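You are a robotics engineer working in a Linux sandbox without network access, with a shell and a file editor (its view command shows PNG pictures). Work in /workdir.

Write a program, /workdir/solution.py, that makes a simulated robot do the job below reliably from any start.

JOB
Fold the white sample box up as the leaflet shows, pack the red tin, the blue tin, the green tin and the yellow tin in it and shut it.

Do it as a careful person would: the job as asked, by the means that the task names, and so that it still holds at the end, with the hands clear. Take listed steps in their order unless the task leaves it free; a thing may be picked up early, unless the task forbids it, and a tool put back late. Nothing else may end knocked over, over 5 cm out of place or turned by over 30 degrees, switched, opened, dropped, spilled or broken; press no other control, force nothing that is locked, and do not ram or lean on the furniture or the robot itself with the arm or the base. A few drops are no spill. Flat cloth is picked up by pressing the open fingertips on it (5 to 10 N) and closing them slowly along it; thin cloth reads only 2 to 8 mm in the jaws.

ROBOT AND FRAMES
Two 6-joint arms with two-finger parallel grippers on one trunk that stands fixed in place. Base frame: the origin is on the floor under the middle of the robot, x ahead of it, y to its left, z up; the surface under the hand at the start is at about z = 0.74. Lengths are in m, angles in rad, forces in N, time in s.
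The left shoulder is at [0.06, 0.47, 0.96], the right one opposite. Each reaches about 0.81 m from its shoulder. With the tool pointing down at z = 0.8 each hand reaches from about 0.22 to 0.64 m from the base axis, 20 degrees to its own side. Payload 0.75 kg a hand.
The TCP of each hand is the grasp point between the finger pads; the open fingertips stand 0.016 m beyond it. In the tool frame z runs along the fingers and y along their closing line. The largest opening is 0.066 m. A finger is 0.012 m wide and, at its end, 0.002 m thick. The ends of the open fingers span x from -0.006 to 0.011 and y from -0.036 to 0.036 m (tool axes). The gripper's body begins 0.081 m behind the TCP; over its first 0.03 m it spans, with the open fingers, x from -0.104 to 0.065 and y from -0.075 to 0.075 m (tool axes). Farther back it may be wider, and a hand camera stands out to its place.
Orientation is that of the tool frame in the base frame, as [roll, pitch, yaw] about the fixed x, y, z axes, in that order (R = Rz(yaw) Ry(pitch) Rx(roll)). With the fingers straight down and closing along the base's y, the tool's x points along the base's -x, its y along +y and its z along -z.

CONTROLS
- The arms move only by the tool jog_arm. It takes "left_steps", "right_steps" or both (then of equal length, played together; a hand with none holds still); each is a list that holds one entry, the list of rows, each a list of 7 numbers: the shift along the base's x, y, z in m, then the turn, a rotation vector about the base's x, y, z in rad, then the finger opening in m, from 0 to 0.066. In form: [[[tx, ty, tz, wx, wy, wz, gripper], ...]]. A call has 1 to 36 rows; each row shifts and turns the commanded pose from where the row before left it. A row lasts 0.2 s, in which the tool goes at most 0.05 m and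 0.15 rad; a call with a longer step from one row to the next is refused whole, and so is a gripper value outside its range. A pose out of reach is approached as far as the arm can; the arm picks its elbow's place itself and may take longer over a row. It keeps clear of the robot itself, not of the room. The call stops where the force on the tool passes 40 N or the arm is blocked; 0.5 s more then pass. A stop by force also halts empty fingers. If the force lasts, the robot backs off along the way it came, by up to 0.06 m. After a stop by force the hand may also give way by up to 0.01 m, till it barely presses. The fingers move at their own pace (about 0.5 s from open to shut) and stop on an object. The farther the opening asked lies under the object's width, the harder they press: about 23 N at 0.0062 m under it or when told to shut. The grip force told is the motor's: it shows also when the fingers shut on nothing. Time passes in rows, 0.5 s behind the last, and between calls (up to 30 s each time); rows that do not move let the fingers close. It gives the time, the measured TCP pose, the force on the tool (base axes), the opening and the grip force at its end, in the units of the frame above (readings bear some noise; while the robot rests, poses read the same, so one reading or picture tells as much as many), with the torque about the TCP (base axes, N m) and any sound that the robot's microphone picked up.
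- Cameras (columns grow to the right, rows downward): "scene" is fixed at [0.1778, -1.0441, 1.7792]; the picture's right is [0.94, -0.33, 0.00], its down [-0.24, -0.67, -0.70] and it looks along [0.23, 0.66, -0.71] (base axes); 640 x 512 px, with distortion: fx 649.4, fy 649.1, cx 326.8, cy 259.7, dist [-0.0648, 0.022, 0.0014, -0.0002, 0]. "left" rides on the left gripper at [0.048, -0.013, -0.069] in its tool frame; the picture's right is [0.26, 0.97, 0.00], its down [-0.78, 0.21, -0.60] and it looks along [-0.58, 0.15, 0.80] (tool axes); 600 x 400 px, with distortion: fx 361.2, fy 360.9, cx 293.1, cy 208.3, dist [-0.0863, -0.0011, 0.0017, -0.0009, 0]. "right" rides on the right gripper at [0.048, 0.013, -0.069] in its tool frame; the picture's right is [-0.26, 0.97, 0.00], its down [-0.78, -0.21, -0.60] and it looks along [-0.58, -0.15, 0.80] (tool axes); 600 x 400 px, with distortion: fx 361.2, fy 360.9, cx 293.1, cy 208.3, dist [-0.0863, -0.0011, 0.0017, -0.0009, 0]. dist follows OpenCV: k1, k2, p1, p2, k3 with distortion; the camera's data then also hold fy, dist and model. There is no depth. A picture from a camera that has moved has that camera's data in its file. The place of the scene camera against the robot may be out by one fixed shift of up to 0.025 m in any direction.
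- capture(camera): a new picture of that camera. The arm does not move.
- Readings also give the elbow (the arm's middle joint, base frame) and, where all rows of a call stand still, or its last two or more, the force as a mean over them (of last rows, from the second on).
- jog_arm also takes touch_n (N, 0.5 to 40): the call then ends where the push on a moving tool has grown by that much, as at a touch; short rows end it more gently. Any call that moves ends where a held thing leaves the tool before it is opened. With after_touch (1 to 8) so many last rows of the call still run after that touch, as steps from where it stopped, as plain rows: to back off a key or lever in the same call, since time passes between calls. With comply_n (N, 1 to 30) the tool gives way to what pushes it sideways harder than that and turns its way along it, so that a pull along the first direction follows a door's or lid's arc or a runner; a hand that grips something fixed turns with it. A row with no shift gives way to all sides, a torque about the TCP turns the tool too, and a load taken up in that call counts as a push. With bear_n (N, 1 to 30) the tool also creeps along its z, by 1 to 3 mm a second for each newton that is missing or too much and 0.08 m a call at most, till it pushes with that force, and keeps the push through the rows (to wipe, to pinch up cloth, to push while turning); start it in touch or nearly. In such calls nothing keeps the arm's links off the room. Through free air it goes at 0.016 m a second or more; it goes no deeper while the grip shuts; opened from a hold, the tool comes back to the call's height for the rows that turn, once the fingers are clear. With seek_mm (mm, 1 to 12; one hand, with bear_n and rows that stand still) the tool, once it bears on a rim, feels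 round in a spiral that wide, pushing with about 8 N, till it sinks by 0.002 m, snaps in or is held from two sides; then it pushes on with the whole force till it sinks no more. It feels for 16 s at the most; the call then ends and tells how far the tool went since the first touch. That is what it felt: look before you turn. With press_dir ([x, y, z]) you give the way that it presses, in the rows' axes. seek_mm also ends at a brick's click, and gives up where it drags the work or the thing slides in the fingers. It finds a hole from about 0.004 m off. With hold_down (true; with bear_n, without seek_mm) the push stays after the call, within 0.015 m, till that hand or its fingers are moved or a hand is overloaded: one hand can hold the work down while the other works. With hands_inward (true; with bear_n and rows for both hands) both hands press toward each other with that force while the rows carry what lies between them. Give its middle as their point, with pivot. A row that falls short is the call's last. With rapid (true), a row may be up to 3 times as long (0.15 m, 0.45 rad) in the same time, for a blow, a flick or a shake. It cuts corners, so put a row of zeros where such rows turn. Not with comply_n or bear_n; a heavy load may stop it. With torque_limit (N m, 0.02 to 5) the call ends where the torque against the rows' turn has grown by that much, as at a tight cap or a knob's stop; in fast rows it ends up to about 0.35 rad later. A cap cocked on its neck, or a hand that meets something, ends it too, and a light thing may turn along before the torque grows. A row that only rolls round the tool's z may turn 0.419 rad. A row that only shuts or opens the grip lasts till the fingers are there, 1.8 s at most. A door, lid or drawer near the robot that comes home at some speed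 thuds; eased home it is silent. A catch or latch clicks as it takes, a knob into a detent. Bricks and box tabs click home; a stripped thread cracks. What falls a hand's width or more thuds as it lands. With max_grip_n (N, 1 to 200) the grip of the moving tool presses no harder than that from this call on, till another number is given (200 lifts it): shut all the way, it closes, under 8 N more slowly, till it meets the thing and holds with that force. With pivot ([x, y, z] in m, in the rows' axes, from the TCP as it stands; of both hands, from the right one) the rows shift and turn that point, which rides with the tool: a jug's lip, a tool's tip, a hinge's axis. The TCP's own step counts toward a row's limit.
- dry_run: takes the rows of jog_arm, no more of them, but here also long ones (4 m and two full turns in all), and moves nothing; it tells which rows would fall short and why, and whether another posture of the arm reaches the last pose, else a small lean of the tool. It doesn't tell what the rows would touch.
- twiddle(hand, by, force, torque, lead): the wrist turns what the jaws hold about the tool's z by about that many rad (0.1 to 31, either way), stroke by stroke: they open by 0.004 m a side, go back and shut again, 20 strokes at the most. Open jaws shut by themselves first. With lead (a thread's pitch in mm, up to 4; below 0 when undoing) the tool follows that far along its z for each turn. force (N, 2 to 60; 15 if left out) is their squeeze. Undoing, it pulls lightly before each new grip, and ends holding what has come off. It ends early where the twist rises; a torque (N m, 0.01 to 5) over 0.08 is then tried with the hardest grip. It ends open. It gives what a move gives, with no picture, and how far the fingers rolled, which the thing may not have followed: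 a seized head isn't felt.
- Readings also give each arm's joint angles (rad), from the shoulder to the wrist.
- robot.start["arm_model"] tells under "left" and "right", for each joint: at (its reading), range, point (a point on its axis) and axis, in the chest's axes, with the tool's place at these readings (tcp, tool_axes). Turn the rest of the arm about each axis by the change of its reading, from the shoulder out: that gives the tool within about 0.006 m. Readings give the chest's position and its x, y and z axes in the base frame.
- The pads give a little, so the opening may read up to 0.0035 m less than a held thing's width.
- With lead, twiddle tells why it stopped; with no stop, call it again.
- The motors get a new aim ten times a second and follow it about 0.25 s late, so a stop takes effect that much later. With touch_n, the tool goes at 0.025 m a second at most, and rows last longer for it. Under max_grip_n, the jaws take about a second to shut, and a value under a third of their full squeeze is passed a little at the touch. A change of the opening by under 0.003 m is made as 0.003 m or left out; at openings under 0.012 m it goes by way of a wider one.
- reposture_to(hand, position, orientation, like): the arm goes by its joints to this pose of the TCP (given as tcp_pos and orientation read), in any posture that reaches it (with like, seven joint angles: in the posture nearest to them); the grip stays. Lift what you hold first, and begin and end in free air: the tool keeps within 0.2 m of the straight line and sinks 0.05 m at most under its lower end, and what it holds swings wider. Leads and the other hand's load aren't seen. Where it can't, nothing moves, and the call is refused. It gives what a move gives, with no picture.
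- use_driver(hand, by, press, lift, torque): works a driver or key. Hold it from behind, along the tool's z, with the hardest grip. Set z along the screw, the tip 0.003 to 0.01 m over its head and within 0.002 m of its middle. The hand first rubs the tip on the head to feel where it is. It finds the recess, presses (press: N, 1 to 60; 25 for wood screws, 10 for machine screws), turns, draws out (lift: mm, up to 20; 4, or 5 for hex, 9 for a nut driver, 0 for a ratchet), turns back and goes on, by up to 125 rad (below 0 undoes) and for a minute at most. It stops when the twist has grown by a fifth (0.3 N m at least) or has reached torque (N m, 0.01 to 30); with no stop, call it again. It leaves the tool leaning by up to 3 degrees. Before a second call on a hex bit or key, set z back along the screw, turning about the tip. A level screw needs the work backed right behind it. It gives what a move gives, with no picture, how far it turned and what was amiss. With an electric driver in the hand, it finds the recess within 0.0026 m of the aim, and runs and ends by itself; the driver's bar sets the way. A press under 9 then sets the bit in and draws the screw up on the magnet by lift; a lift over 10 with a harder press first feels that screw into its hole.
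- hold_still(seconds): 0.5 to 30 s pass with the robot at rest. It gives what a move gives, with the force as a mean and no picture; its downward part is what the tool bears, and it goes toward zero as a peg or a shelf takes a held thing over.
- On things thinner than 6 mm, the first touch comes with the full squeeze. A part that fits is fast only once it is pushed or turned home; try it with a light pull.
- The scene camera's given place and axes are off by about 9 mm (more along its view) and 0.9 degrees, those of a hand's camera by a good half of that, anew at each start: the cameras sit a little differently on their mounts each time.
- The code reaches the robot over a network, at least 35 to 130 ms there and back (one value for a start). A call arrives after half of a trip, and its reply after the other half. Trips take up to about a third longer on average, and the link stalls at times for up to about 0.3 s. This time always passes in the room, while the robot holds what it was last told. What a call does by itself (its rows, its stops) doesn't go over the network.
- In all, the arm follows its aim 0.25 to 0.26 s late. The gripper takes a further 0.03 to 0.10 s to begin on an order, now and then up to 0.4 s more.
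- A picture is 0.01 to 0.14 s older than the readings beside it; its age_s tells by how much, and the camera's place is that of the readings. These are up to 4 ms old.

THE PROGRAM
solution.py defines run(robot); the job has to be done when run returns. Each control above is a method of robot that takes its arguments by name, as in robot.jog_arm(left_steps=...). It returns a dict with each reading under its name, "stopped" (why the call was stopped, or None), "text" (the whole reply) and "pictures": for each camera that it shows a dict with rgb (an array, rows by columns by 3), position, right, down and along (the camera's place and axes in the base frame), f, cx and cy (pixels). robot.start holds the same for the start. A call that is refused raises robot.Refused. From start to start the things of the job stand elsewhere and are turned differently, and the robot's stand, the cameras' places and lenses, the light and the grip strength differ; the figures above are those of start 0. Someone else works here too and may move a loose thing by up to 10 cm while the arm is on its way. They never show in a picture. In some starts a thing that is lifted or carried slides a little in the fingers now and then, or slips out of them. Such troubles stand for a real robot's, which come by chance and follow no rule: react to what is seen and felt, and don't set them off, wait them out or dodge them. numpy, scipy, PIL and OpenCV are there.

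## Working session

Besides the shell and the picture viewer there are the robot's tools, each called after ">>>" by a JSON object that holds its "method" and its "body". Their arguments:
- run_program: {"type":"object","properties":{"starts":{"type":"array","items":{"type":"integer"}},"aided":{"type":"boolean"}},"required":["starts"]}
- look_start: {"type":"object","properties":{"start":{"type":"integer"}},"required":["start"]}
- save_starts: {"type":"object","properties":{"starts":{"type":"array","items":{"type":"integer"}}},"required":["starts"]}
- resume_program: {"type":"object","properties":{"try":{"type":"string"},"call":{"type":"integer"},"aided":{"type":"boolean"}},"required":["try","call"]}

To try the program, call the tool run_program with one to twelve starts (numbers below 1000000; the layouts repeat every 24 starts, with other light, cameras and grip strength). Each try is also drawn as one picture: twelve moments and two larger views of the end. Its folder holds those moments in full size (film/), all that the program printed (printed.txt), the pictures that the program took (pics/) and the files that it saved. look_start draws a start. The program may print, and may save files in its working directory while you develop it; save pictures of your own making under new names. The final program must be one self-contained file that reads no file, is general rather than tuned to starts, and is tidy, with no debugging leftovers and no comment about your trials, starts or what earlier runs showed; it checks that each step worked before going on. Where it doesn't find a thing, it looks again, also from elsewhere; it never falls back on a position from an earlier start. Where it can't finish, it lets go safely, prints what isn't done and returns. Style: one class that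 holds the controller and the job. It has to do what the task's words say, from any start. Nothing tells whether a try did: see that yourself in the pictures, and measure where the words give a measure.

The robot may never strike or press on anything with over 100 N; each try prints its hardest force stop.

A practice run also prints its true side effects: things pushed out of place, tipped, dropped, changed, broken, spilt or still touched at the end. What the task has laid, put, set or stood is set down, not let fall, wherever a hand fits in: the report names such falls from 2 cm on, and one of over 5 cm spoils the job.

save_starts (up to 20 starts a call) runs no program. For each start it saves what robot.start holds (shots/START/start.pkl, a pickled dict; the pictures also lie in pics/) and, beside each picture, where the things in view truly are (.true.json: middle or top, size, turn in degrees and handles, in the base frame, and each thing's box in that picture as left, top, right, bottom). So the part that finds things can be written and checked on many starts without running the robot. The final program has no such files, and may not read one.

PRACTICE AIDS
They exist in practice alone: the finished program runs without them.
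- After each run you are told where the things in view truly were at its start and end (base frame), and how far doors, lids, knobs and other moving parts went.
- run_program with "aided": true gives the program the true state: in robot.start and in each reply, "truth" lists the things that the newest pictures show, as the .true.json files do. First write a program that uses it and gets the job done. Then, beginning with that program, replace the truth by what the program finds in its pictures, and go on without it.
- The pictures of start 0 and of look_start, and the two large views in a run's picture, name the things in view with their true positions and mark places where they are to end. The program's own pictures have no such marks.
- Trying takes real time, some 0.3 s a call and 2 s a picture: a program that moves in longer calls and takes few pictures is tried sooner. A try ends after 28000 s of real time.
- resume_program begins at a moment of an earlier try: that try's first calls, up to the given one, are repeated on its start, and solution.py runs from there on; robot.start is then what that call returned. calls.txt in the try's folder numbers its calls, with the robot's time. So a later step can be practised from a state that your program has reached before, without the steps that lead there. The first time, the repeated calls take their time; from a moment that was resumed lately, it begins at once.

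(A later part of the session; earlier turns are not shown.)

```bash
cd /workdir && cat dev/core.py
```

```text
"""Folds the white sample box, packs the four tins in it and shuts it."""
import contextlib
import functools
import itertools
import re

import cv2
import numpy as np
from scipy.optimize import least_squares
from scipy.spatial.transform import Rotation

HANDS = ("left", "right")
OTHER = {"left": "right", "right": "left"}
SIDE = {"left": 1, "right": -1}
X, Y, Z = np.eye(3)
TABLE = 0.74
OPEN = 0.066
ROW = 0.2
HOLD = 15  # N with which a hand holds the box down
BENCH = (0.392, -0.005)  # where both hands reach every part of the box

# The arm: links, joint ranges, the hand camera's mount and the middle of the fingertips (tool axes).
SHOULDER = {hand: np.array([0.06, 0.47 * SIDE[hand], 0.96]) for hand in HANDS}
UPPER_ARM = np.array([0.05955, 0.0, 0.3])
FOREARM = 0.3
WRIST_TO_TCP = 0.19974
JOINT_LOW = np.array([-3.0, -1.7, 0.27, -2.9, 0.25, -3.0])
JOINT_HIGH = np.array([3.0, 1.21, 3.0, 2.9, 2.17, 3.0])
SOFTNESS = np.array([0.37, 0.31, 0.16, 0.7, 0.7, 0.5])  # degrees per N m
CAMERA_PLACE = {hand: np.array([0.0477, -0.0126 * SIDE[hand], -0.0692]) for hand in HANDS}
CAMERA_TURN = {"left": np.radians([-31.15, -23.98, 72.48]), "right": np.radians([-25.67, -33.36, 100.85])}
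TIP = np.array([0.004, 0.0, 0.0151])
CORNER = 0.0047
# The hand's body as blocks (middle, half size) from the fingertips: rail, camera bar and wrist.
BODY = np.array([[[-0.002, 0, -0.105], [0.018, 0.072, 0.017]],
                 [[-0.025, 0, -0.122], [0.087, 0.024, 0.03]],
                 [[-0.004, 0, -0.185], [0.033, 0.036, 0.065]]])
# Spread of an arm's unknowns: joint zeros, its foot's shift and lean, its camera's shift and turn.
ARM_SPREAD = np.r_[[0.03] * 6, [0.005] * 3, [0.004] * 2, [0.006] * 3, [0.008] * 3]

# The blank in mm, as it lies flat: x runs to its right side, y to the lid. Each panel has a parent,
# a point on its crease, the crease's axis and the right half (or right one of a pair) of its outline.
CARD = 0.003
BLANK = (
    ("floor", None, (0, 0), (1, 0), [(91.5, -81.5), (91.5, 81.5)]),
    ("side*", "floor", (91.5, 0), (0, -1), [(91.5, -78.3), (130.8, -78.3), (130.8, 78.3), (91.5, 78.3)]),
    ("front ear*", "side*", (0, -78.3), (-1, 0),
     [(94.7, -127.5), (118.6, -127.5), (128.9, -108.5), (128.9, -78.3), (94.7, -78.3)]),
    ("back ear*", "side*", (0, 78.3), (1, 0), [(94.5, 78.3), (128.5, 78.3), (128.5, 104), (118.4, 124), (94.5, 124)]),
    ("front", "floor", (0, -81.5), (-1, 0), [(91.5, -120.5), (91.5, -81.5)]),
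    ("rim", "front", (0, -120.5), (-1, 0), [(87.3, -127.5), (87.3, -120.5)]),
    ("inner", "rim", (0, -127.5), (-1, 0), [(85, -163), (87.3, -127.5)]),
    ("back", "floor", (0, 81.5), (1, 0), [(91.5, 81.5), (91.5, 120.5)]),
    ("lid", "back", (0, 120.5), (1, 0), [(87.2, 120.5), (87.2, 271), (80, 274)]),
    ("wing*", "lid", (87.2, 0), (0, -1),
     [(87.2, 126), (94.5, 128.2), (101.5, 134), (109, 144), (117.3, 160), (117.3, 253), (87.2, 265)]),
    ("flap", "lid", (0, 274), (1, 0), [(80, 274), (71, 300.5)]),
)
TAB = [(33, -163), (34, -166), (65, -166), (66, -163)]
SLOT = [(32, -72.5), (68, -72.5), (68, -76.5), (32, -76.5)]
FRONT = ("front", "rim", "inner")

# Each tin's hue, the hue's reach, its least saturation and its place in the box in mm.
TINS = {"red": (0, 18, 0.5, (-40, 31)), "blue": (222, 22, 0.5, (40, 31)),
        "green": (138, 28, 0.35, (-40, -25)), "yellow": (45, 12, 0.6, (40, -25))}
TIN_LID, TIN_GRIP, CARRY = TABLE + 0.018, TABLE + 0.0095, TABLE + 0.056


class Unfinished(Exception):
    """A step could not be done."""


class Stopped(Unfinished):
    """The robot stopped a move."""


class BoxPacker:
    """The controller and the job."""

    def __init__(self, robot):
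        self.robot = robot
        self.reading = robot.start
        self.calibration = {hand: np.zeros(len(ARM_SPREAD)) for hand in HANDS}
        self.aim = {hand: self.joints(hand) for hand in HANDS}
        self.goal = {hand: self.joints(hand) for hand in HANDS}
        self.way = {hand: np.ones(6) for hand in HANDS}
        self.astray, self.touched = (), ()
        self.carrying, self.clicks = False, 0
        self.tins, self.bench = {}, np.array(BENCH)
        self.grip = {hand: OPEN for hand in HANDS}
        self.force = {hand: np.zeros(3) for hand in HANDS}
        self.effort = dict.fromkeys(HANDS, 1.0)
        self.leaflet_foot = 0.6
        self.build_blank()
        self.box_place = np.array([0.0, 0.0, TABLE + CARD / 2])
        self.box_axes = np.eye(3)
        self.fold = np.zeros(len(self.names))

    # ------------------------------------------------------------------ kinematics

    @staticmethod
    def turn(vector):
        """Matrix of a rotation vector."""
        x, y, z = vector
        angle = np.sqrt(x * x + y * y + z * z) + 1e-12
        cross = np.array([[0, -z, y], [z, 0, -x], [-y, x, 0]]) / angle
        return np.eye(3) + np.sin(angle) * cross + (1 - np.cos(angle)) * cross @ cross

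    @staticmethod
    def turn_vector(matrix):
        return Rotation.from_matrix(matrix).as_rotvec()

    @staticmethod
    def unit(vector):
        return np.asarray(vector, float) / (np.linalg.norm(vector, axis=-1, keepdims=True) + 1e-12)

    def pointing(self, azimuth, tilt, roll=0.0):
        """Tool axes with the fingers tilted from straight down toward an azimuth (degrees)."""
        azimuth, tilt, roll = np.radians([azimuth, tilt, roll])
        return self.turn(Z * azimuth) @ self.turn(Y * (np.pi - tilt)) @ self.turn(Z * roll)

    def tool_axes(self, along, closing):
        """Tool axes with the fingers along one way and closing as nearly as can be along another."""
        across = self.unit(np.cross(closing, along))
        return np.column_stack([across, np.cross(self.unit(along), across), self.unit(along)])

    def links(self, hand, q):
        """Elbow, wrist, TCP, tool axes and joint axes for the joint angles q."""
        frames = [np.eye(3)]
        for axis, angle in zip((Z, Y, Y, Z, Y, Z), q):
            frames.append(frames[-1] @ self.turn(axis * angle))
        elbow = SHOULDER[hand] + frames[2] @ UPPER_ARM
        wrist = elbow + frames[3][:, 2] * FOREARM
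        axes = np.array([frame[:, column] for frame, column in zip(frames, (2, 1, 1, 2, 1, 2))])
        return elbow, wrist, wrist + frames[6][:, 2] * WRIST_TO_TCP, frames[6], axes

    def solve(self, hand, tcp, axes):
        """Joint angles for a TCP pose; out of reach, the elbow's angle lies under its range."""
        wrist = tcp - WRIST_TO_TCP * axes[:, 2] - SHOULDER[hand]
        upper, crank = np.linalg.norm(UPPER_ARM), np.arctan2(UPPER_ARM[0], UPPER_ARM[2])
        cosine = (wrist @ wrist - upper ** 2 - FOREARM ** 2) / (2 * upper * FOREARM)
        bend = np.arccos(np.clip(cosine, -1, 1))
        waist = np.arctan2(wrist[1], wrist[0])
        shoulder = (np.arctan2(np.hypot(*wrist[:2]), wrist[2]) - crank
                    - np.arctan2(FOREARM * np.sin(bend), upper + FOREARM * np.cos(bend)))
        rest = (self.turn(Z * waist) @ self.turn(Y * (shoulder + bend + crank))).T @ axes
        return np.array([waist, shoulder, bend + crank - max(cosine - 1, 0), np.arctan2(rest[1, 2], rest[0, 2]),
                         np.arccos(np.clip(rest[2, 2], -1, 1)), np.arctan2(rest[2, 1], -rest[2, 0])])

    def joints(self, hand):
        """Joint angles as read; the TCP reading tells them more finely than the encoders do."""
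        axes = Rotation.from_euler("xyz", self.reading[hand + "_orientation"]).as_matrix()
        return self.solve(hand, np.array(self.reading[hand + "_tcp_pos"]), axes)

    def tip(self, hand, q=None, calibration=None):
        """True place and axes of the fingertips for read joint angles."""
        c = self.calibration[hand] if calibration is None else calibration
        _, _, tcp, axes, _ = self.links(hand, (self.joints(hand) if q is None else q) + c[:6])
        lean = self.turn([c[9], c[10], 0])
        return SHOULDER[hand] + c[6:9] + lean @ (tcp + axes @ TIP - SHOULDER[hand]), lean @ axes

    def joints_for(self, hand, place, axes):
        """The joint readings at which the fingertips truly have this pose."""
        c = self.calibration[hand]
        back = self.turn([c[9], c[10], 0]).T
        tcp = SHOULDER[hand] + back @ (place - axes @ TIP - SHOULDER[hand] - c[6:9])
        return self.solve(hand, tcp, back @ axes) - c[:6]

    def camera(self, hand, q=None, calibration=None):
        """True place and axes (right, down, along) of a hand's camera."""
        c = self.calibration[hand] if calibration is None else calibration
        place, axes = self.tip(hand, q, c)
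        return (place + axes @ (CAMERA_PLACE[hand] + c[11:14] - TIP),
                axes @ self.turn(c[14:17]) @ self.turn(CAMERA_TURN[hand]))

    @staticmethod
    def joint_room(q):
        """How far the joints are from the ends of their ranges; negative beyond them."""
        return min(np.min(q - JOINT_LOW), np.min(JOINT_HIGH - q))

    # ------------------------------------------------------------------ motion

    def call(self, name, **arguments):
        reply = getattr(self.robot, name)(**arguments)
        if "left_tcp_pos" in reply:
            self.reading = reply
        self.clicks += str(reply.get("heard")).count("click")
        return reply

    def lead(self, hand, q, way, force):
        """How far the joints' aims must lead them against weight and friction, and to bear on things."""
        elbow, wrist, tcp, axes, joint_axes = self.links(hand, q)
        shoulder = SHOULDER[hand]
        pivots = np.array([shoulder, shoulder, elbow, wrist, wrist, wrist])
        load = np.zeros(6)
        for mass, place, bearers in ((0.79, shoulder + 0.85 * (elbow - shoulder), 2),
                                     (0.73, elbow + 0.62 * (wrist - elbow), 3),
                                     (0.71, wrist + axes @ [-0.02, 0, 0.1], 6)):
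            arm = place - pivots
            load[:bearers] += 9.81 * mass * (arm[:, 0] * joint_axes[:, 1] - arm[:, 1] * joint_axes[:, 0])[:bearers]
        sag = load * [0, 0.19, 0.09, 0.7, 0.7, 0.5]
        sag -= np.cross(joint_axes, tcp + axes @ TIP - pivots) @ force * SOFTNESS
        friction = np.abs(load) * [0, 0.10, 0, 0, 0, 0] + [0.17, 0.25, 0.4, 0.15, 0.25, 0.2]
        return np.radians(way * friction - sag)

    def drive(self, tracks, rest=0, **options):
        """Plays tracks of (joint angles, opening, force), one row each, with sag and friction allowed for."""
        tracks = {hand: [(self.goal[hand], self.grip[hand], self.force[hand])] for hand in self.astray} | tracks
        count = max(len(track) for track in tracks.values()) + rest
        aims = [{} for _ in range(count)]
        for hand, track in tracks.items():
            extreme = self.goal[hand]
            for aim, (q, grip, force) in zip(aims, track + track[-1:] * count):
                change = (q - extreme) * self.way[hand]
                self.way[hand] = np.where(change < -0.0012, -self.way[hand], self.way[hand])
                extreme = np.where((change > 0) | (change < -0.0012), q, extreme)
                lead = self.lead(hand, q, self.way[hand], self.effort[hand] * force)
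                aim[hand] = np.clip(q + lead, JOINT_LOW - 0.05, JOINT_HIGH + 0.005), grip
            self.goal[hand], self.grip[hand], self.force[hand] = track[-1]
        self.play(aims, options)

    def play(self, aims, options):
        """Sends the arms through their aims; goes on after a stop that only says that card left the fingers."""
        self.astray = ()
        while aims:
            rows, sent, sources = {hand: [] for hand in aims[0]}, dict(self.aim), []
            for number, aim in enumerate(aims):
                for step in self.steps_to(aim, sent)[:36 - len(sources)]:
                    for hand, q in step.items():
                        rows[hand].append(self.row(hand, sent[hand], q) + [float(aim[hand][1])])
                    sent.update(step)
                    sources.append(number)
            reply = self.call("jog_arm", **{hand + "_steps": [rows[hand]] for hand in rows}, **options)
            if not reply["stopped"]:
                self.aim = sent
                whole = all(np.allclose(sent[hand], q) for hand, (q, _) in aims[sources[-1]].items())
                aims = aims[sources[-1] + whole:]
                continue
            before = dict(self.aim)
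            for hand in HANDS:
                self.take_over(hand)
            row = re.search(r"in row (\d+)", reply["text"])
            if self.carrying or "held thing" not in reply["stopped"] or not row:
                self.astray = HANDS
                for hand in rows:
                    self.goal[hand], self.force[hand] = self.joints(hand), 0 * Z
                    self.effort[hand] *= 1 if f"({OTHER[hand]} hand)" in reply["stopped"] else 0.85
                raise Stopped(reply["stopped"])
            aims = [{hand: (before[hand], self.grip[hand]) for hand in HANDS} | aim
                    for aim in aims[sources[int(row.group(1)) - 1]:]]

    def take_over(self, hand):
        """Sets the arm's aim so that it stays where it stands, and the aim is known."""
        q = np.clip(self.joints(hand), JOINT_LOW, JOINT_HIGH)
        self.aim[hand] = q + self.lead(hand, q, 0, 0 * Z)
        _, _, tcp, axes, _ = self.links(hand, self.aim[hand])
        try:
            self.call("reposture_to", hand=hand, position=tcp.tolist(), like=self.reading[hand + "_joint angles"],
                      orientation=Rotation.from_matrix(axes).as_euler("xyz").tolist())
        except self.robot.Refused:
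            self.aim[hand] = q

    def steps_to(self, aim, start):
        """The way to an aim in as few equal steps as the rows' limits allow."""
        for parts in itertools.count(1):
            steps = [{hand: start[hand] + (q - start[hand]) * k / parts for hand, (q, _) in aim.items()}
                     for k in range(parts + 1)]
            rows = [self.row(hand, a[hand], b[hand]) for a, b in zip(steps, steps[1:]) for hand in aim]
            if np.all(np.linalg.norm(np.reshape(rows, (-1, 2, 3)), axis=2) < [0.049, 0.148]):
                return steps[1:]

    def row(self, hand, start, end):
        (here, here_axes), (there, there_axes) = (self.links(hand, q)[2:4] for q in (start, end))
        return [*map(float, there - here), *map(float, self.turn_vector(there_axes @ here_axes.T))]

    def line(self, hand, poses, step):
        """Track along straight lines through poses of (place, axes[, opening[, force]])."""
        last, track = (*self.tip(hand, self.goal[hand]), self.grip[hand], self.force[hand]), []
        for pose in poses:
            pose = tuple(pose) + last[len(pose):]
            shift, twist, push = pose[0] - last[0], self.turn_vector(pose[1] @ last[1].T), pose[3] - last[3]
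            count = int(np.max(np.linalg.norm([shift, twist, push], axis=1) / [step, min(20 * step, 0.13), 6])) + 1
            for share in np.arange(1, count + 1) / count:
                q = self.joints_for(hand, last[0] + share * shift, self.turn(share * twist) @ last[1])
                track.append((q, pose[2], last[3] + share * push))
            last = pose
        return track

    def move(self, hand, *poses, step=0.006, **options):
        """Moves the fingertips in straight lines; step is the way per row."""
        self.drive({hand: self.line(hand, poses, step)}, **options)

    def press(self, hand, force):
        """Changes the force with which a hand bears on what it touches."""
        self.move(hand, (*self.tip(hand, self.goal[hand]), self.grip[hand], force))

    def swing(self, hand, stations, grip):
        """Track through joint-angle stations in free air, slowing toward the end."""
        q, track = self.goal[hand], []
        for station in stations:
            way = np.linalg.norm(self.tip(hand, station)[0] - self.tip(hand, q)[0])
            count = int(max(way / 0.035, np.abs(station - q).max() / 0.125)) + 1
            track += [(q + (station - q) * k / count, grip, 0 * Z) for k in range(1, count + 1)]
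            q = station
        before = track[-2][0] if len(track) > 1 else self.goal[hand]
        return track[:-1] + [(before + (q - before) * share, grip, 0 * Z) for share in (0.6, 0.9, 1.0)]
```

```bash
cd /workdir
cat dev/plan.py dev/see.py
```

```text
    # ------------------------------------------------------------------ keeping clear

    def hand_distance(self, points, pose, opening):
        """Least distances of points from a hand's fingers and from its body."""
        local = (points - pose[0]) @ pose[1]
        x, y, back = np.abs(local[:, 0]), np.abs(local[:, 1]) - opening / 2, -local[:, 2]
        fingers = np.max([-back, back - 0.09, 0.936 * (x - 0.005 - 0.377 * back), x - 0.03,
                          0.92 * (y - 0.002 - 0.42 * back), y - 0.028, -y], axis=0)
        beyond = np.abs(local[:, None] - BODY[:, 0]) - BODY[:, 1]
        body = np.linalg.norm(np.maximum(beyond, 0), axis=2) + np.minimum(beyond.max(2), 0)
        return fingers.min(), body.min()

    @staticmethod
    def hand_points(pose, opening):
        """Points spread over a hand's fingers and over its body."""
        fingers = [[a * (0.005 + 0.377 * back), b * (opening / 2 + 0.002 + 0.4 * back), -back]
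                   for back in (0, 0.02, 0.04, 0.065) for a in (-1, 1) for b in (-1, 1)]
        grid = np.stack(np.meshgrid(np.linspace(-1, 1, 5), np.linspace(-1, 1, 5), (-1, 0, 1)), -1).reshape(-1, 1, 3)
        body = (BODY[:, 0] + grid * BODY[:, 1]).reshape(-1, 3)
        return pose[0] + fingers @ pose[1].T, pose[0] + body @ pose[1].T

    def card_points(self, moving=None):
        """Points on the box's edges and faces, but for a panel that is being moved and those that it carries."""
        origins, axes = self.panels()
        keep = ~self.carries[self.names.index(moving), self.card_panel] if moving else slice(None)
        panel = self.card_panel[keep]
        return origins[panel] + np.einsum("nij,nj->ni", axes[panel], self.card_point[keep])

    def arm_gap(self, q, grip):
        """Distance between the two arms, for joint angles and openings by hand."""
        poses = {hand: self.tip(hand, q[hand]) for hand in HANDS}
        forearms = {hand: np.linspace(*self.links(hand, q[hand])[:2], 9) for hand in HANDS}
        gaps = [np.linalg.norm(forearms["left"][:, None] - forearms["right"], axis=2).min() - 0.08]
        for hand, other in OTHER.items():
            points = np.vstack(self.hand_points(poses[other], grip[other]))
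            gaps += [*self.hand_distance(points, poses[hand], grip[hand]),
                     min(self.hand_distance(forearms[other], poses[hand], grip[hand])) - 0.04]
        return min(gaps)

    def room_gap(self, points):
        """Distance of points from the table, the cloths around the work, the robot's stand and the leaflet."""
        x, y, z = points.T
        cloths = np.maximum(np.minimum(0.32 - np.abs(y), np.maximum(0.57 - x, -0.17 - y)), z - 0.79)
        return min((z - TABLE).min(), cloths.min(), np.maximum(x - 0.178, z - 0.86).min(),
                   np.max([0.82 * (self.leaflet_foot - x + 0.7 * (z - TABLE)), y + 0.12, z - 1.01], axis=0).min())

    def free_gap(self, hand, q, grip, card):
        """How far a hand that is on its way stays from all else."""
        pose = self.tip(hand, q)
        other = OTHER[hand]
        return min(*self.hand_distance(card, pose, grip), self.room_gap(np.vstack(self.hand_points(pose, grip))),
                   self.arm_gap({hand: q, other: self.joints(other)}, {hand: grip, other: self.grip[other]}) - 0.005)

    def ease(self, hand, place, axes, grip, card):
        """The least room, in m, that the joints and the hand's body have at a pose for work."""
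        q, other = self.joints_for(hand, place, axes), OTHER[hand]
        room = 0.15 * self.joint_room(q)
        if room < 0:
            return room
        return min(room, self.room_gap(self.hand_points((place, axes), grip)[1]),
                   self.hand_distance(card, (place, axes), grip)[1],
                   self.arm_gap({hand: q, other: self.joints(other)}, {hand: grip, other: self.grip[other]}))

    def around(self, azimuth, tilt, spread=(40, 15)):
        """Tool axes near a wish (degrees, in the box's axes), the nearest first."""
        steps = [np.arange(-(reach // size), reach // size + 1) * size for reach, size in zip(spread, (10, 5))]
        changes = sorted(itertools.product(*steps), key=lambda change: np.hypot(change[0] / 10, change[1] / 5))
        return [self.turn(Z * self.box_yaw()) @ self.pointing(azimuth + a, tilt + t) for a, t in changes]

    def choose(self, hand, wishes, path, moving=None, enough=0.012):
        """The first of the wished tool axes, or its half turn, that leaves the hand room all along path(axes)."""
        card, best = self.card_points(moving), (0.0, None)
        for wish in wishes:
            for axes in (wish, wish * [-1, -1, 1]):
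                room = np.inf
                for pose in path(axes):
                    room = min(room, self.ease(hand, *pose[:3], card))
                    if room <= best[0]:
                        break
                else:
                    best = (room, axes)
            if best[0] > enough:
                break
        if best[1] is None:
            raise Unfinished(f"the {hand} hand has no room for its work")
        return best[1]

    def route(self, hand, end, grip):
        """Joint-angle stations of a free way to the joint angles end."""
        start, card, wide = self.goal[hand], self.card_points(), max(grip, self.grip[hand])

        def raised(q, height, back):
            place, axes = self.tip(hand, q)
            place = place - back * self.unit((place - SHOULDER[hand]) * [1, 1, 0]) + max(height - place[2], 0) * Z
            return np.clip(self.joints_for(hand, place, axes), JOINT_LOW, JOINT_HIGH)

        enough = min(0.025, *(self.free_gap(hand, q, wide, card) - 0.003 for q in (start, end)))
        best = (-np.inf, None)
        for height, back in ((0.82, 0), (0.87, 0), (0.87, 0.08), (0.93, 0), (0.93, 0.16), (1.0, 0.05), (1.02, 0.2)):
            stations = [raised(start, height, 0), raised(start, height, back), raised(end, height, back),
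                        raised(end, height, 0), end]
            gap = min(self.free_gap(hand, q, wide, card) for a, b in zip([start] + stations, stations)
                      for q in np.linspace(a, b, int(np.abs((b - a) * [3, 3, 2, 1, 1, 0.7]).max() / 0.1) + 2)[1:])
            if gap > best[0]:
                best = (gap, stations)
            if gap >= enough:
                break
        if best[0] < min(enough, 0.003):
            raise Unfinished(f"no free way for the {hand} hand")
        return [b for a, b in zip([start] + best[1], best[1]) if np.abs(b - a).max() > 1e-4] or [end]

    def travel(self, hand, place, axes, grip=None):
        """Takes a hand through free air to a pose."""
        grip = self.grip[hand] if grip is None else grip
        end = self.joints_for(hand, place, axes)
        if self.joint_room(end) < -0.02:
            raise Unfinished(f"a place is out of the {hand} hand's reach")
        self.drive({hand: self.swing(hand, self.route(hand, end, grip), grip)}, rest=1)

    def park(self, hand):
        """Lets go of the box, and takes the hand out of the other one's way."""
        if self.force[hand].any():
            self.lift_off(hand, 0.07)
        place = np.array([0.33, 0.38 * SIDE[hand], 1.02])
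        if np.linalg.norm(self.tip(hand)[0] - place) > 0.03:
            self.travel(hand, place, self.pointing(-20 * SIDE[hand], 10), OPEN)

    def clear(self):
        for hand in sorted(HANDS, key=lambda hand: (self.force[hand].any(), -SIDE[hand] * self.tip(hand)[0][1])):
            self.park(hand)

    # ------------------------------------------------------------------ the box's shape

    def build_blank(self):
        """Lists the panels, and sample points along their edges."""
        def mirrored(outline):
            return [(-x, y) for x, y in outline[::-1]]

        self.names, self.parents, self.creases, self.outlines = [], [], [], []
        for name, parent, (x, y), (ax, ay), outline in BLANK:
            if name.endswith("*"):
                kinds = ((" right", x, ay, outline), (" left", -x, -ay, mirrored(outline)))
            else:
                kinds = (("", x, ay, outline + mirrored(outline)),)
            for suffix, crease_x, axis_y, corners in kinds:
                self.parents.append(self.names.index(parent.replace("*", suffix)) if parent else None)
                self.names.append(name.replace("*", suffix))
                self.creases.append((np.array([crease_x, y, 0]) / 1000, np.array([ax, axis_y, 0.0])))
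                self.outlines.append(np.array(corners, np.float32) / 1000)
        self.carries = np.eye(len(self.names), dtype=bool)
        for panel in range(len(self.names) - 1, 0, -1):
            self.carries[self.parents[panel]] |= self.carries[panel]
        inner = self.names.index("inner")
        solid = list(enumerate(self.outlines)) + [(inner, np.float32(tab) / 1000) for tab in (TAB, mirrored(TAB))]
        holes = [(0, np.float32(slot) / 1000) for slot in (SLOT, mirrored(SLOT))]
        samples = []
        for number, (panel, corners) in enumerate(solid + holes):
            for a, b in zip(corners, np.roll(corners, -1, 0)):
                count = max(int(np.linalg.norm(b - a) / 0.004), 1)
                out = self.unit([b[1] - a[1], a[0] - b[0]])
                for share in (np.arange(count) + 0.5) / count:
                    point = a + share * (b - a)
                    beside = [other for other, shape in solid if number < len(solid)
                              and cv2.pointPolygonTest(shape, tuple(point + 0.0005 * out), False) > 0]
                    if panel not in beside:
                        samples.append([*point, 0, *out, 0, panel, max(panel, beside[0]) if beside else 0])
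        samples = np.array(samples)
        self.edge_point, self.edge_out = samples[:, :3], samples[:, 3:6]
        self.edge_panel, self.edge_crease = samples[:, 6:].T.astype(int)
        grid = np.stack(np.meshgrid(np.arange(-0.12, 0.13, 0.015), np.arange(-0.155, 0.3, 0.015), 0), -1).reshape(-1, 3)
        owner, inside = np.nonzero([self.outside(panel, grid) < 0 for panel in range(len(self.names))])
        self.card_point, self.card_panel = np.r_[self.edge_point, grid[inside]], np.r_[self.edge_panel, owner]

    def panels(self, fold=None):
        """Origin and axes that take each panel from the flat blank to its place in the room."""
        fold = self.fold if fold is None else fold
        origins, axes = [self.box_place], [self.box_axes]
        for panel in range(1, len(self.names)):
            point, axis = self.creases[panel]
            parent = self.parents[panel]
            axes.append(axes[parent] @ self.turn(axis * fold[panel]))
            origins.append(origins[parent] + (axes[parent] - axes[panel]) @ point)
        return np.array(origins), np.array(axes)

    def outside(self, panel, points):
        """How far points in a panel's plane lie outside its outline; negative within."""
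        corners = self.outlines[panel]
        along = np.roll(corners, -1, 0) - corners
        normals = self.unit(np.c_[along[:, 1], -along[:, 0]])
        return (points[..., :2] @ normals.T - (corners * normals).sum(1)).max(-1)

    def at(self, x, y, z):
        """A point given in mm from the middle of the box's floor, z from the table."""
        return self.box_place + self.box_axes @ (np.array([x, y, z]) / 1000 - Z * CARD / 2)

    def in_box(self, point):
        """A point of the room in mm from the middle of the box's floor."""
        return (point - self.box_place) @ self.box_axes * 1000

    def folded(self, angles):
        """The creases' angles with those of some panels, given by name in degrees, replaced."""
        fold = self.fold.copy()
        for name, degrees in angles.items():
            fold[self.names.index(name)] = np.radians(degrees)
        return fold

    def panel_pose(self, name, degrees):
        """Origin and axes of a panel with its own crease, or with those named, folded by so many degrees."""
        angles = degrees if isinstance(degrees, dict) else {} if degrees is None else {name: degrees}
        return [part[self.names.index(name)] for part in self.panels(self.folded(angles))]

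    def on(self, name, point, degrees=None):
        """Where a point of a panel lies that is given in mm as on the flat blank."""
        origin, axes = self.panel_pose(name, degrees)
        return origin + axes @ np.array(point) / 1000

    def panel_axes(self, name, degrees=None):
        return self.panel_pose(name, degrees)[1]

    def face(self, name, degrees=None):
        """The way that a panel's inside faces."""
        return self.panel_axes(name, degrees)[:, 2]

    def angle(self, name):
        return np.degrees(self.fold[self.names.index(name)])

    def expect(self, angles):
        self.fold = self.folded(angles)

    def box_yaw(self):
        return np.arctan2(self.box_axes[1, 0], self.box_axes[0, 0])

    # ------------------------------------------------------------------ pictures

    @staticmethod
    def project(view, points):
        """Pixels of points in the room."""
        place, axes = view["pose"]
        local = (points - place) @ axes
        x, y = (local[..., k] / np.maximum(local[..., 2], 1e-4) for k in (0, 1))
        k1, k2, p1, p2, _ = view["dist"]
        x, y = np.clip(x, -1.3, 1.3), np.clip(y, -1.0, 1.0)
        r2 = x * x + y * y
        gain = 1 + k1 * r2 + k2 * r2 * r2
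        return np.stack([(x * gain + 2 * p1 * x * y + p2 * (r2 + 2 * x * x)) * view["f"] + view["cx"],
                         (y * gain + 2 * p2 * x * y + p1 * (r2 + 2 * y * y)) * view["fy"] + view["cy"]], -1)

    @staticmethod
    def pick(image, pixels, beyond=0):
        """Values of an image at an array of pixels (rows of lists of them)."""
        pixels = pixels.astype(np.float32)
        return cv2.remap(image, pixels[..., 0], pixels[..., 1], cv2.INTER_LINEAR, borderValue=beyond)

    def snap(self, hand):
        return self.make_view(hand, self.call("capture", camera=hand)["pictures"][hand])

    def make_view(self, hand, picture):
        """A hand camera's picture with its true pose, its whiteness and where the dark robot hides things."""
        rgb = picture["rgb"].astype(np.float32)
        white = cv2.GaussianBlur(rgb.min(2), (0, 0), 0.7)
        level = np.percentile(white, 97)
        dark = (cv2.GaussianBlur(rgb.max(2), (0, 0), 1.0) < 0.4 * level).astype(np.uint8)
        dark = cv2.dilate(cv2.morphologyEx(dark, cv2.MORPH_OPEN, np.ones((13, 13))), np.ones((11, 11)))
        return dict(picture, hand=hand, q=self.joints(hand), pose=self.camera(hand), white=white / level, dark=dark,
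                    opening=self.reading[hand + "_grip_width"])

    def visible_edges(self, view, fold=None, only=None):
        """Points on the box's edges that a view shows: place, way along the edge, way off the card, panel."""
        fold = self.fold if fold is None else fold
        origins, axes = self.panels(fold)
        eye = view["pose"][0]
        keep = (self.edge_crease == 0) | (np.abs(fold[self.edge_crease]) > 0.7)
        if only is not None:
            keep &= only[self.edge_panel]
        panel, crease = self.edge_panel[keep], self.edge_crease[keep]
        points = origins[panel] + np.einsum("nij,nj->ni", axes[panel], self.edge_point[keep])
        out = np.einsum("nij,nj->ni", axes[panel], self.edge_out[keep])
        normal = axes[panel][:, :, 2]
        facing = (self.unit(eye - points) * normal).sum(1)
        points = points + np.sign(facing)[:, None] * normal * CARD / 2
        sees_inside = ((eye - origins) * axes[:, :, 2]).sum(1) > 0
        neighbour = np.where(crease == panel, np.array([0] + self.parents[1:])[crease], crease)
        keep = (np.abs(facing) > 0.1) & ((crease == 0) | ((facing < 0) & sees_inside[neighbour]))
        for other in range(len(self.names)):
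            near, far = (eye - origins[other]) @ axes[other], (points - origins[other]) @ axes[other]
            through = (near[2] * far[:, 2] < 0) & (np.abs(far[:, 2]) > 0.002) & (panel != other)
            if through.any():
                hit = near + (far[through] - near) * (near[2] / (near[2] - far[through, 2:]))
                keep[through] &= self.outside(other, hit) > 0.002
        return points[keep], np.cross(normal, out)[keep], out[keep], panel[keep]

    def edge_profiles(self, view, edges, reach):
        """Across each edge point: the drop in whiteness at offsets up to reach, and where the picture tells it."""
        points, along, out, _ = edges
        pixels = self.project(view, points)
        tangent = self.unit(self.project(view, points + 1e-4 * along) - pixels)
        across = np.c_[tangent[:, 1], -tangent[:, 0]]
        across *= np.sign(((self.project(view, points + 1e-4 * out) - pixels) * across).sum(1))[:, None]
        offsets = np.arange(-reach - 2, reach + 2.01, 0.5)
        spots = pixels[:, None] + offsets[:, None] * across[:, None]
        white = self.pick(view["white"], spots)
        clear = self.pick(view["dark"], spots, 1) == 0
        clear &= np.all((spots > 3) & (spots < np.array(view["white"].shape[::-1]) - 4), axis=2)
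        return pixels, across, offsets[2:-2], white[:, :-4] - white[:, 4:], clear[:, 2:-2]

    def match_edges(self, view, reach):
        """Pairs the visible edge points with the nearest card edges in the picture."""
        edges = self.visible_edges(view)
        pixels, across, offsets, drop, clear = self.edge_profiles(view, edges, reach)
        peak = (drop >= np.roll(drop, 1, 1)) & (drop > np.roll(drop, -1, 1)) & (np.abs(offsets) <= reach)
        merit = (peak & clear & (drop > 0.04)) * np.minimum(drop, 0.15) * np.exp(-0.5 * (offsets / reach) ** 2)
        good = np.flatnonzero((merit.max(1) > 0) & clear[:, len(offsets) // 2])
        best = merit[good].argmax(1)
        before, here, after = (drop[good, best + k] for k in (-1, 0, 1))
        offset = offsets[best] + 0.25 * (before - after) / (before - 2 * here + after - 1e-9)
        return edges[0][good], edges[3][good], pixels[good] + offset[:, None] * across[good], across[good]

    def fit_box(self, view, shift, lift, bend, reaches, slack=1.0):
        """Fits the box's pose and creases, and the camera's pose, to a view; returns how many edge points agree.

        shift, lift and bend say how far the box may have slid, risen and folded (m, m, rad per crease);
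        slack scales how far the camera may lie from where the calibration puts it.
        """
        spread = np.r_[[0.001 * slack] * 3, [0.005 * slack] * 3, shift, shift, lift, lift * 8, lift * 8, shift * 8,
                       np.broadcast_to(bend, self.fold.shape)[1:]] + 1e-7
        total = np.zeros(len(spread))
        for reach in reaches:
            points, panel, found, across = self.match_edges(view, reach)
            if len(points) < 12:
                return 0
            origins, axes = self.panels()
            pixels = self.project(view, points)
            miss = ((pixels - found) * across).sum(1)
            slope = np.stack([((self.project(view, points + 1e-5 * e) - pixels) * across).sum(1)
                              for e in (X, Y, Z)], 1) / 1e-5
            columns = [-slope, -np.cross(points - view["pose"][0], slope),
                       slope, np.cross(points - self.box_place, slope)]
            for k, (point, axis) in list(enumerate(self.creases))[1:]:
                lever = points - origins[k] - axes[k] @ point
                columns.append(np.cross(lever, slope) @ (axes[k] @ axis) * self.carries[k, panel])
            jacobian = np.column_stack(columns)
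            step = np.zeros(len(spread))
            for scale in np.maximum(reach / np.array([2.0, 3.0, 4.0, 5.0]), 0.8):
                weight = 0.2 / scale ** 2 / (1 + ((miss + jacobian @ step) / scale) ** 2) ** 2
                step = -np.linalg.solve(jacobian.T @ (weight[:, None] * jacobian) + np.diag(spread ** -2.0),
                                        jacobian.T @ (weight * miss) + total / spread ** 2)
            total += step
            view["pose"] = (view["pose"][0] + step[:3], self.turn(step[3:6]) @ view["pose"][1])
            self.box_place = self.box_place + step[6:9]
            self.box_axes = self.turn(step[9:12]) @ self.box_axes
            self.fold = self.fold + np.r_[0, step[12:]]
        return int(np.sum(np.abs(miss + jacobian @ step) < 1.0))

    def find_blank(self, view):
        """Searches the whole table for the flat blank; returns how well its shape matches."""
        cell = 0.004
        xs, ys = np.meshgrid(np.arange(-0.1, 1.0, cell), np.arange(-0.55, 0.6, cell))
        pixels = self.project(view, np.stack([xs, ys, np.full_like(xs, TABLE + CARD)], -1))
        seen = self.pick(view["dark"], pixels, 1) == 0
        rgb = cv2.GaussianBlur(view["rgb"].astype(np.float32), (0, 0), 1.0)
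        pale = self.pick(rgb[..., 2] / (rgb[..., 0] + 1), pixels)
        bright = seen & (self.pick(view["white"], pixels) > 0.5)
        if bright.sum() < 500:
            return 0.0
        limit = cv2.threshold(np.uint8(np.clip(pale[bright], 0, 1.27) * 200), 0, 1, cv2.THRESH_OTSU)[0] / 200
        evidence = np.float32(np.where(bright & (pale > limit), 1, -1) * seen)
        best = (0.0,)
        for yaw in np.radians(np.arange(-180, 180, 3)):
            shape = np.zeros((171, 171), np.uint8)
            for outline in self.outlines:
                corners = outline @ self.turn(Z * yaw)[:2, :2].T / cell + 85
                cv2.fillPoly(shape, [np.round(corners * 16).astype(np.int32)], 1, shift=4)
            pattern = 2 * np.float32(shape) - cv2.dilate(shape, np.ones((9, 9)))
            _, score, _, (column, row) = cv2.minMaxLoc(cv2.matchTemplate(evidence, pattern, cv2.TM_CCORR))
            best = max(best, (score / np.abs(pattern).sum(), xs[0, column + 85], ys[row + 85, 0], yaw))
        if best[0] > 0:
            self.box_place = np.array([best[1], best[2], TABLE + CARD / 2])
            self.box_axes = self.turn(Z * best[3])
        return best[0]

    def find_cloth(self, views):
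        """Places beyond the blank that all views show blue, and how far each lies from the blank."""
        xs, ys = np.meshgrid(np.arange(0.45, 0.8, 0.004), np.arange(-0.15, 0.25, 0.004))
        places = np.stack([xs, ys, np.full_like(xs, TABLE + CARD)], -1)
        blue, seen = np.zeros((2, *xs.shape))
        for view in views:
            rgb = cv2.GaussianBlur(view["rgb"].astype(np.float32), (0, 0), 1.5)
            rgb /= np.median(rgb[view["white"] > 0.95], axis=0)
            pixels = self.project(dict(view, pose=self.camera(view["hand"], view["q"])), places)
            colours = self.pick(rgb, pixels)
            lit = colours.max(2) > 0.3
            blue += lit & (colours[..., 2] > 1.4 * colours[..., 0])
            seen += lit
        places = places[(blue > 1) & (blue > 0.75 * seen)]
        flat = self.in_box(places) / 1000
        return places, np.min([self.outside(panel, flat) for panel in range(len(self.names))], axis=0)

    # ------------------------------------------------------------------ calibration

    def fit_mount(self, hand, views):
        """Finds the camera's place on the hand from the outline of the open fingers."""
        shade = np.max([view["rgb"].max(2) for view in views], axis=0).astype(np.float32)
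        shade = cv2.GaussianBlur(shade / np.percentile(shade, 80), (0, 0), 0.7)
        points, along = [], []
        for side in (1, -1):
            y = views[0]["opening"] / 2 - 0.0002
            for start, way, lengths, sense in (([0.0087, y + 0.003, TIP[2]], [0.195, 0.454, -1], (0.002, 0.022), 1),
                                               ([-0.0008, y, TIP[2]], [-0.377, 0.107, -1], (0.002, 0.022), -1),
                                               ([-0.0008, y, TIP[2]], X, (0.002, 0.0075), 1)):
                for length in np.linspace(*lengths, 8):
                    points.append((start + length * np.array(way)) * [1, side, 1])
                    along.append(np.array(way) * [1, side, 1] * side * sense)
        points, along = np.array(points), np.array(along)

        def pixels(shift, of):
            return self.project(dict(views[0], pose=(CAMERA_PLACE[hand] + shift, self.turn(CAMERA_TURN[hand]))), of)

        shift = np.zeros(3)
        for reach in (70, 50, 30, 15, 8, 4):
            here = pixels(shift, points)
            tangent = self.unit(pixels(shift, points + 1e-5 * along) - here)
            across = np.c_[tangent[:, 1], -tangent[:, 0]]
            offsets = np.arange(-reach - 3, reach + 3, 0.25)
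            profile = self.pick(shade, here[:, None] + offsets[:, None] * across[:, None], 1)
            rise = (profile[:, 16:-8] - profile[:, 8:-16]) * (profile[:, :-24] < 0.4)
            found = here + offsets[12 + rise.argmax(1), None] * across
            fit = least_squares(lambda s: ((pixels(s, points) - found) * across).sum(1), shift,
                                loss="soft_l1", f_scale=reach / 8, x_scale=0.001)
            shift = fit.x
        if np.median(np.abs(fit.fun)) > 1.0:
            raise Unfinished(f"the {hand} camera does not show its fingers clearly")
        return shift

    def sight_blank(self, view):
        """Finds the flat blank in a view alone; keeps its edge points, in the blank's axes, with the view."""
        if self.find_blank(view) < 0.1:
            return False
        agreeing = self.fit_box(view, 0.05, 0.02, 0, (20, 14, 9, 6, 4, 3, 2), slack=0)
        points, _, found, across = self.match_edges(view, 2)
        view["marks"] = (points - self.box_place) @ self.box_axes, found, across
        return agreeing > 80 and agreeing > 0.75 * self.edges_in_sight(view)

    def edges_in_sight(self, view):
        return int(self.edge_profiles(view, self.visible_edges(view), 0)[4].all(1).sum())

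    def calibrate(self, views):
        """Finds both arms' true geometry and the blank's pose; returns each view's share of edge points that fit."""
        size = len(ARM_SPREAD)
        centre = np.zeros((2, size))
        centre[:, 11:14] = [self.fit_mount(hand, [view for view in views if view["hand"] == hand]) for hand in HANDS]
        spread = ARM_SPREAD.copy()
        spread[11:14] = 0.0003
        levers = np.array([TIP - CAMERA_PLACE[hand] for hand in HANDS])

        def misses(values):
            arms, (x, y, yaw) = values[3:3 + 2 * size].reshape(2, size), values[:3]
            plays = values[3 + 2 * size:].reshape(-1, 6)
            prior = arms - centre
            prior[:, 11:14] += np.cross(arms[:, 14:17], levers)
            parts = []
            for view, play in zip(views, plays):
                points, found, across = view["marks"]
                pose = self.camera(view["hand"], view["q"] + play, arms[HANDS.index(view["hand"])])
                pixels = self.project(dict(view, pose=pose), points @ self.turn(Z * yaw).T + [x, y, TABLE + CARD / 2])
                parts.append(((pixels - found) * across).sum(1) / 1.5)
            return parts + [(prior / spread).ravel(), (plays / np.repeat([0.001, 0.003], 3)).ravel()]

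        guess = np.r_[self.box_place[:2], self.box_yaw(), centre.ravel(), np.zeros(6 * len(views))]
        values = least_squares(lambda v: np.concatenate(misses(v)), guess, x_scale=0.01, max_nfev=10, ftol=1e-4).x
        self.calibration = dict(zip(HANDS, values[3:3 + 2 * size].reshape(2, size)))
        self.box_place = np.array([*values[:2], TABLE + CARD / 2])
        self.box_axes = self.turn(Z * values[2])
        return [np.mean(np.abs(part) < 0.7) for part in misses(values)[:len(views)]]
```

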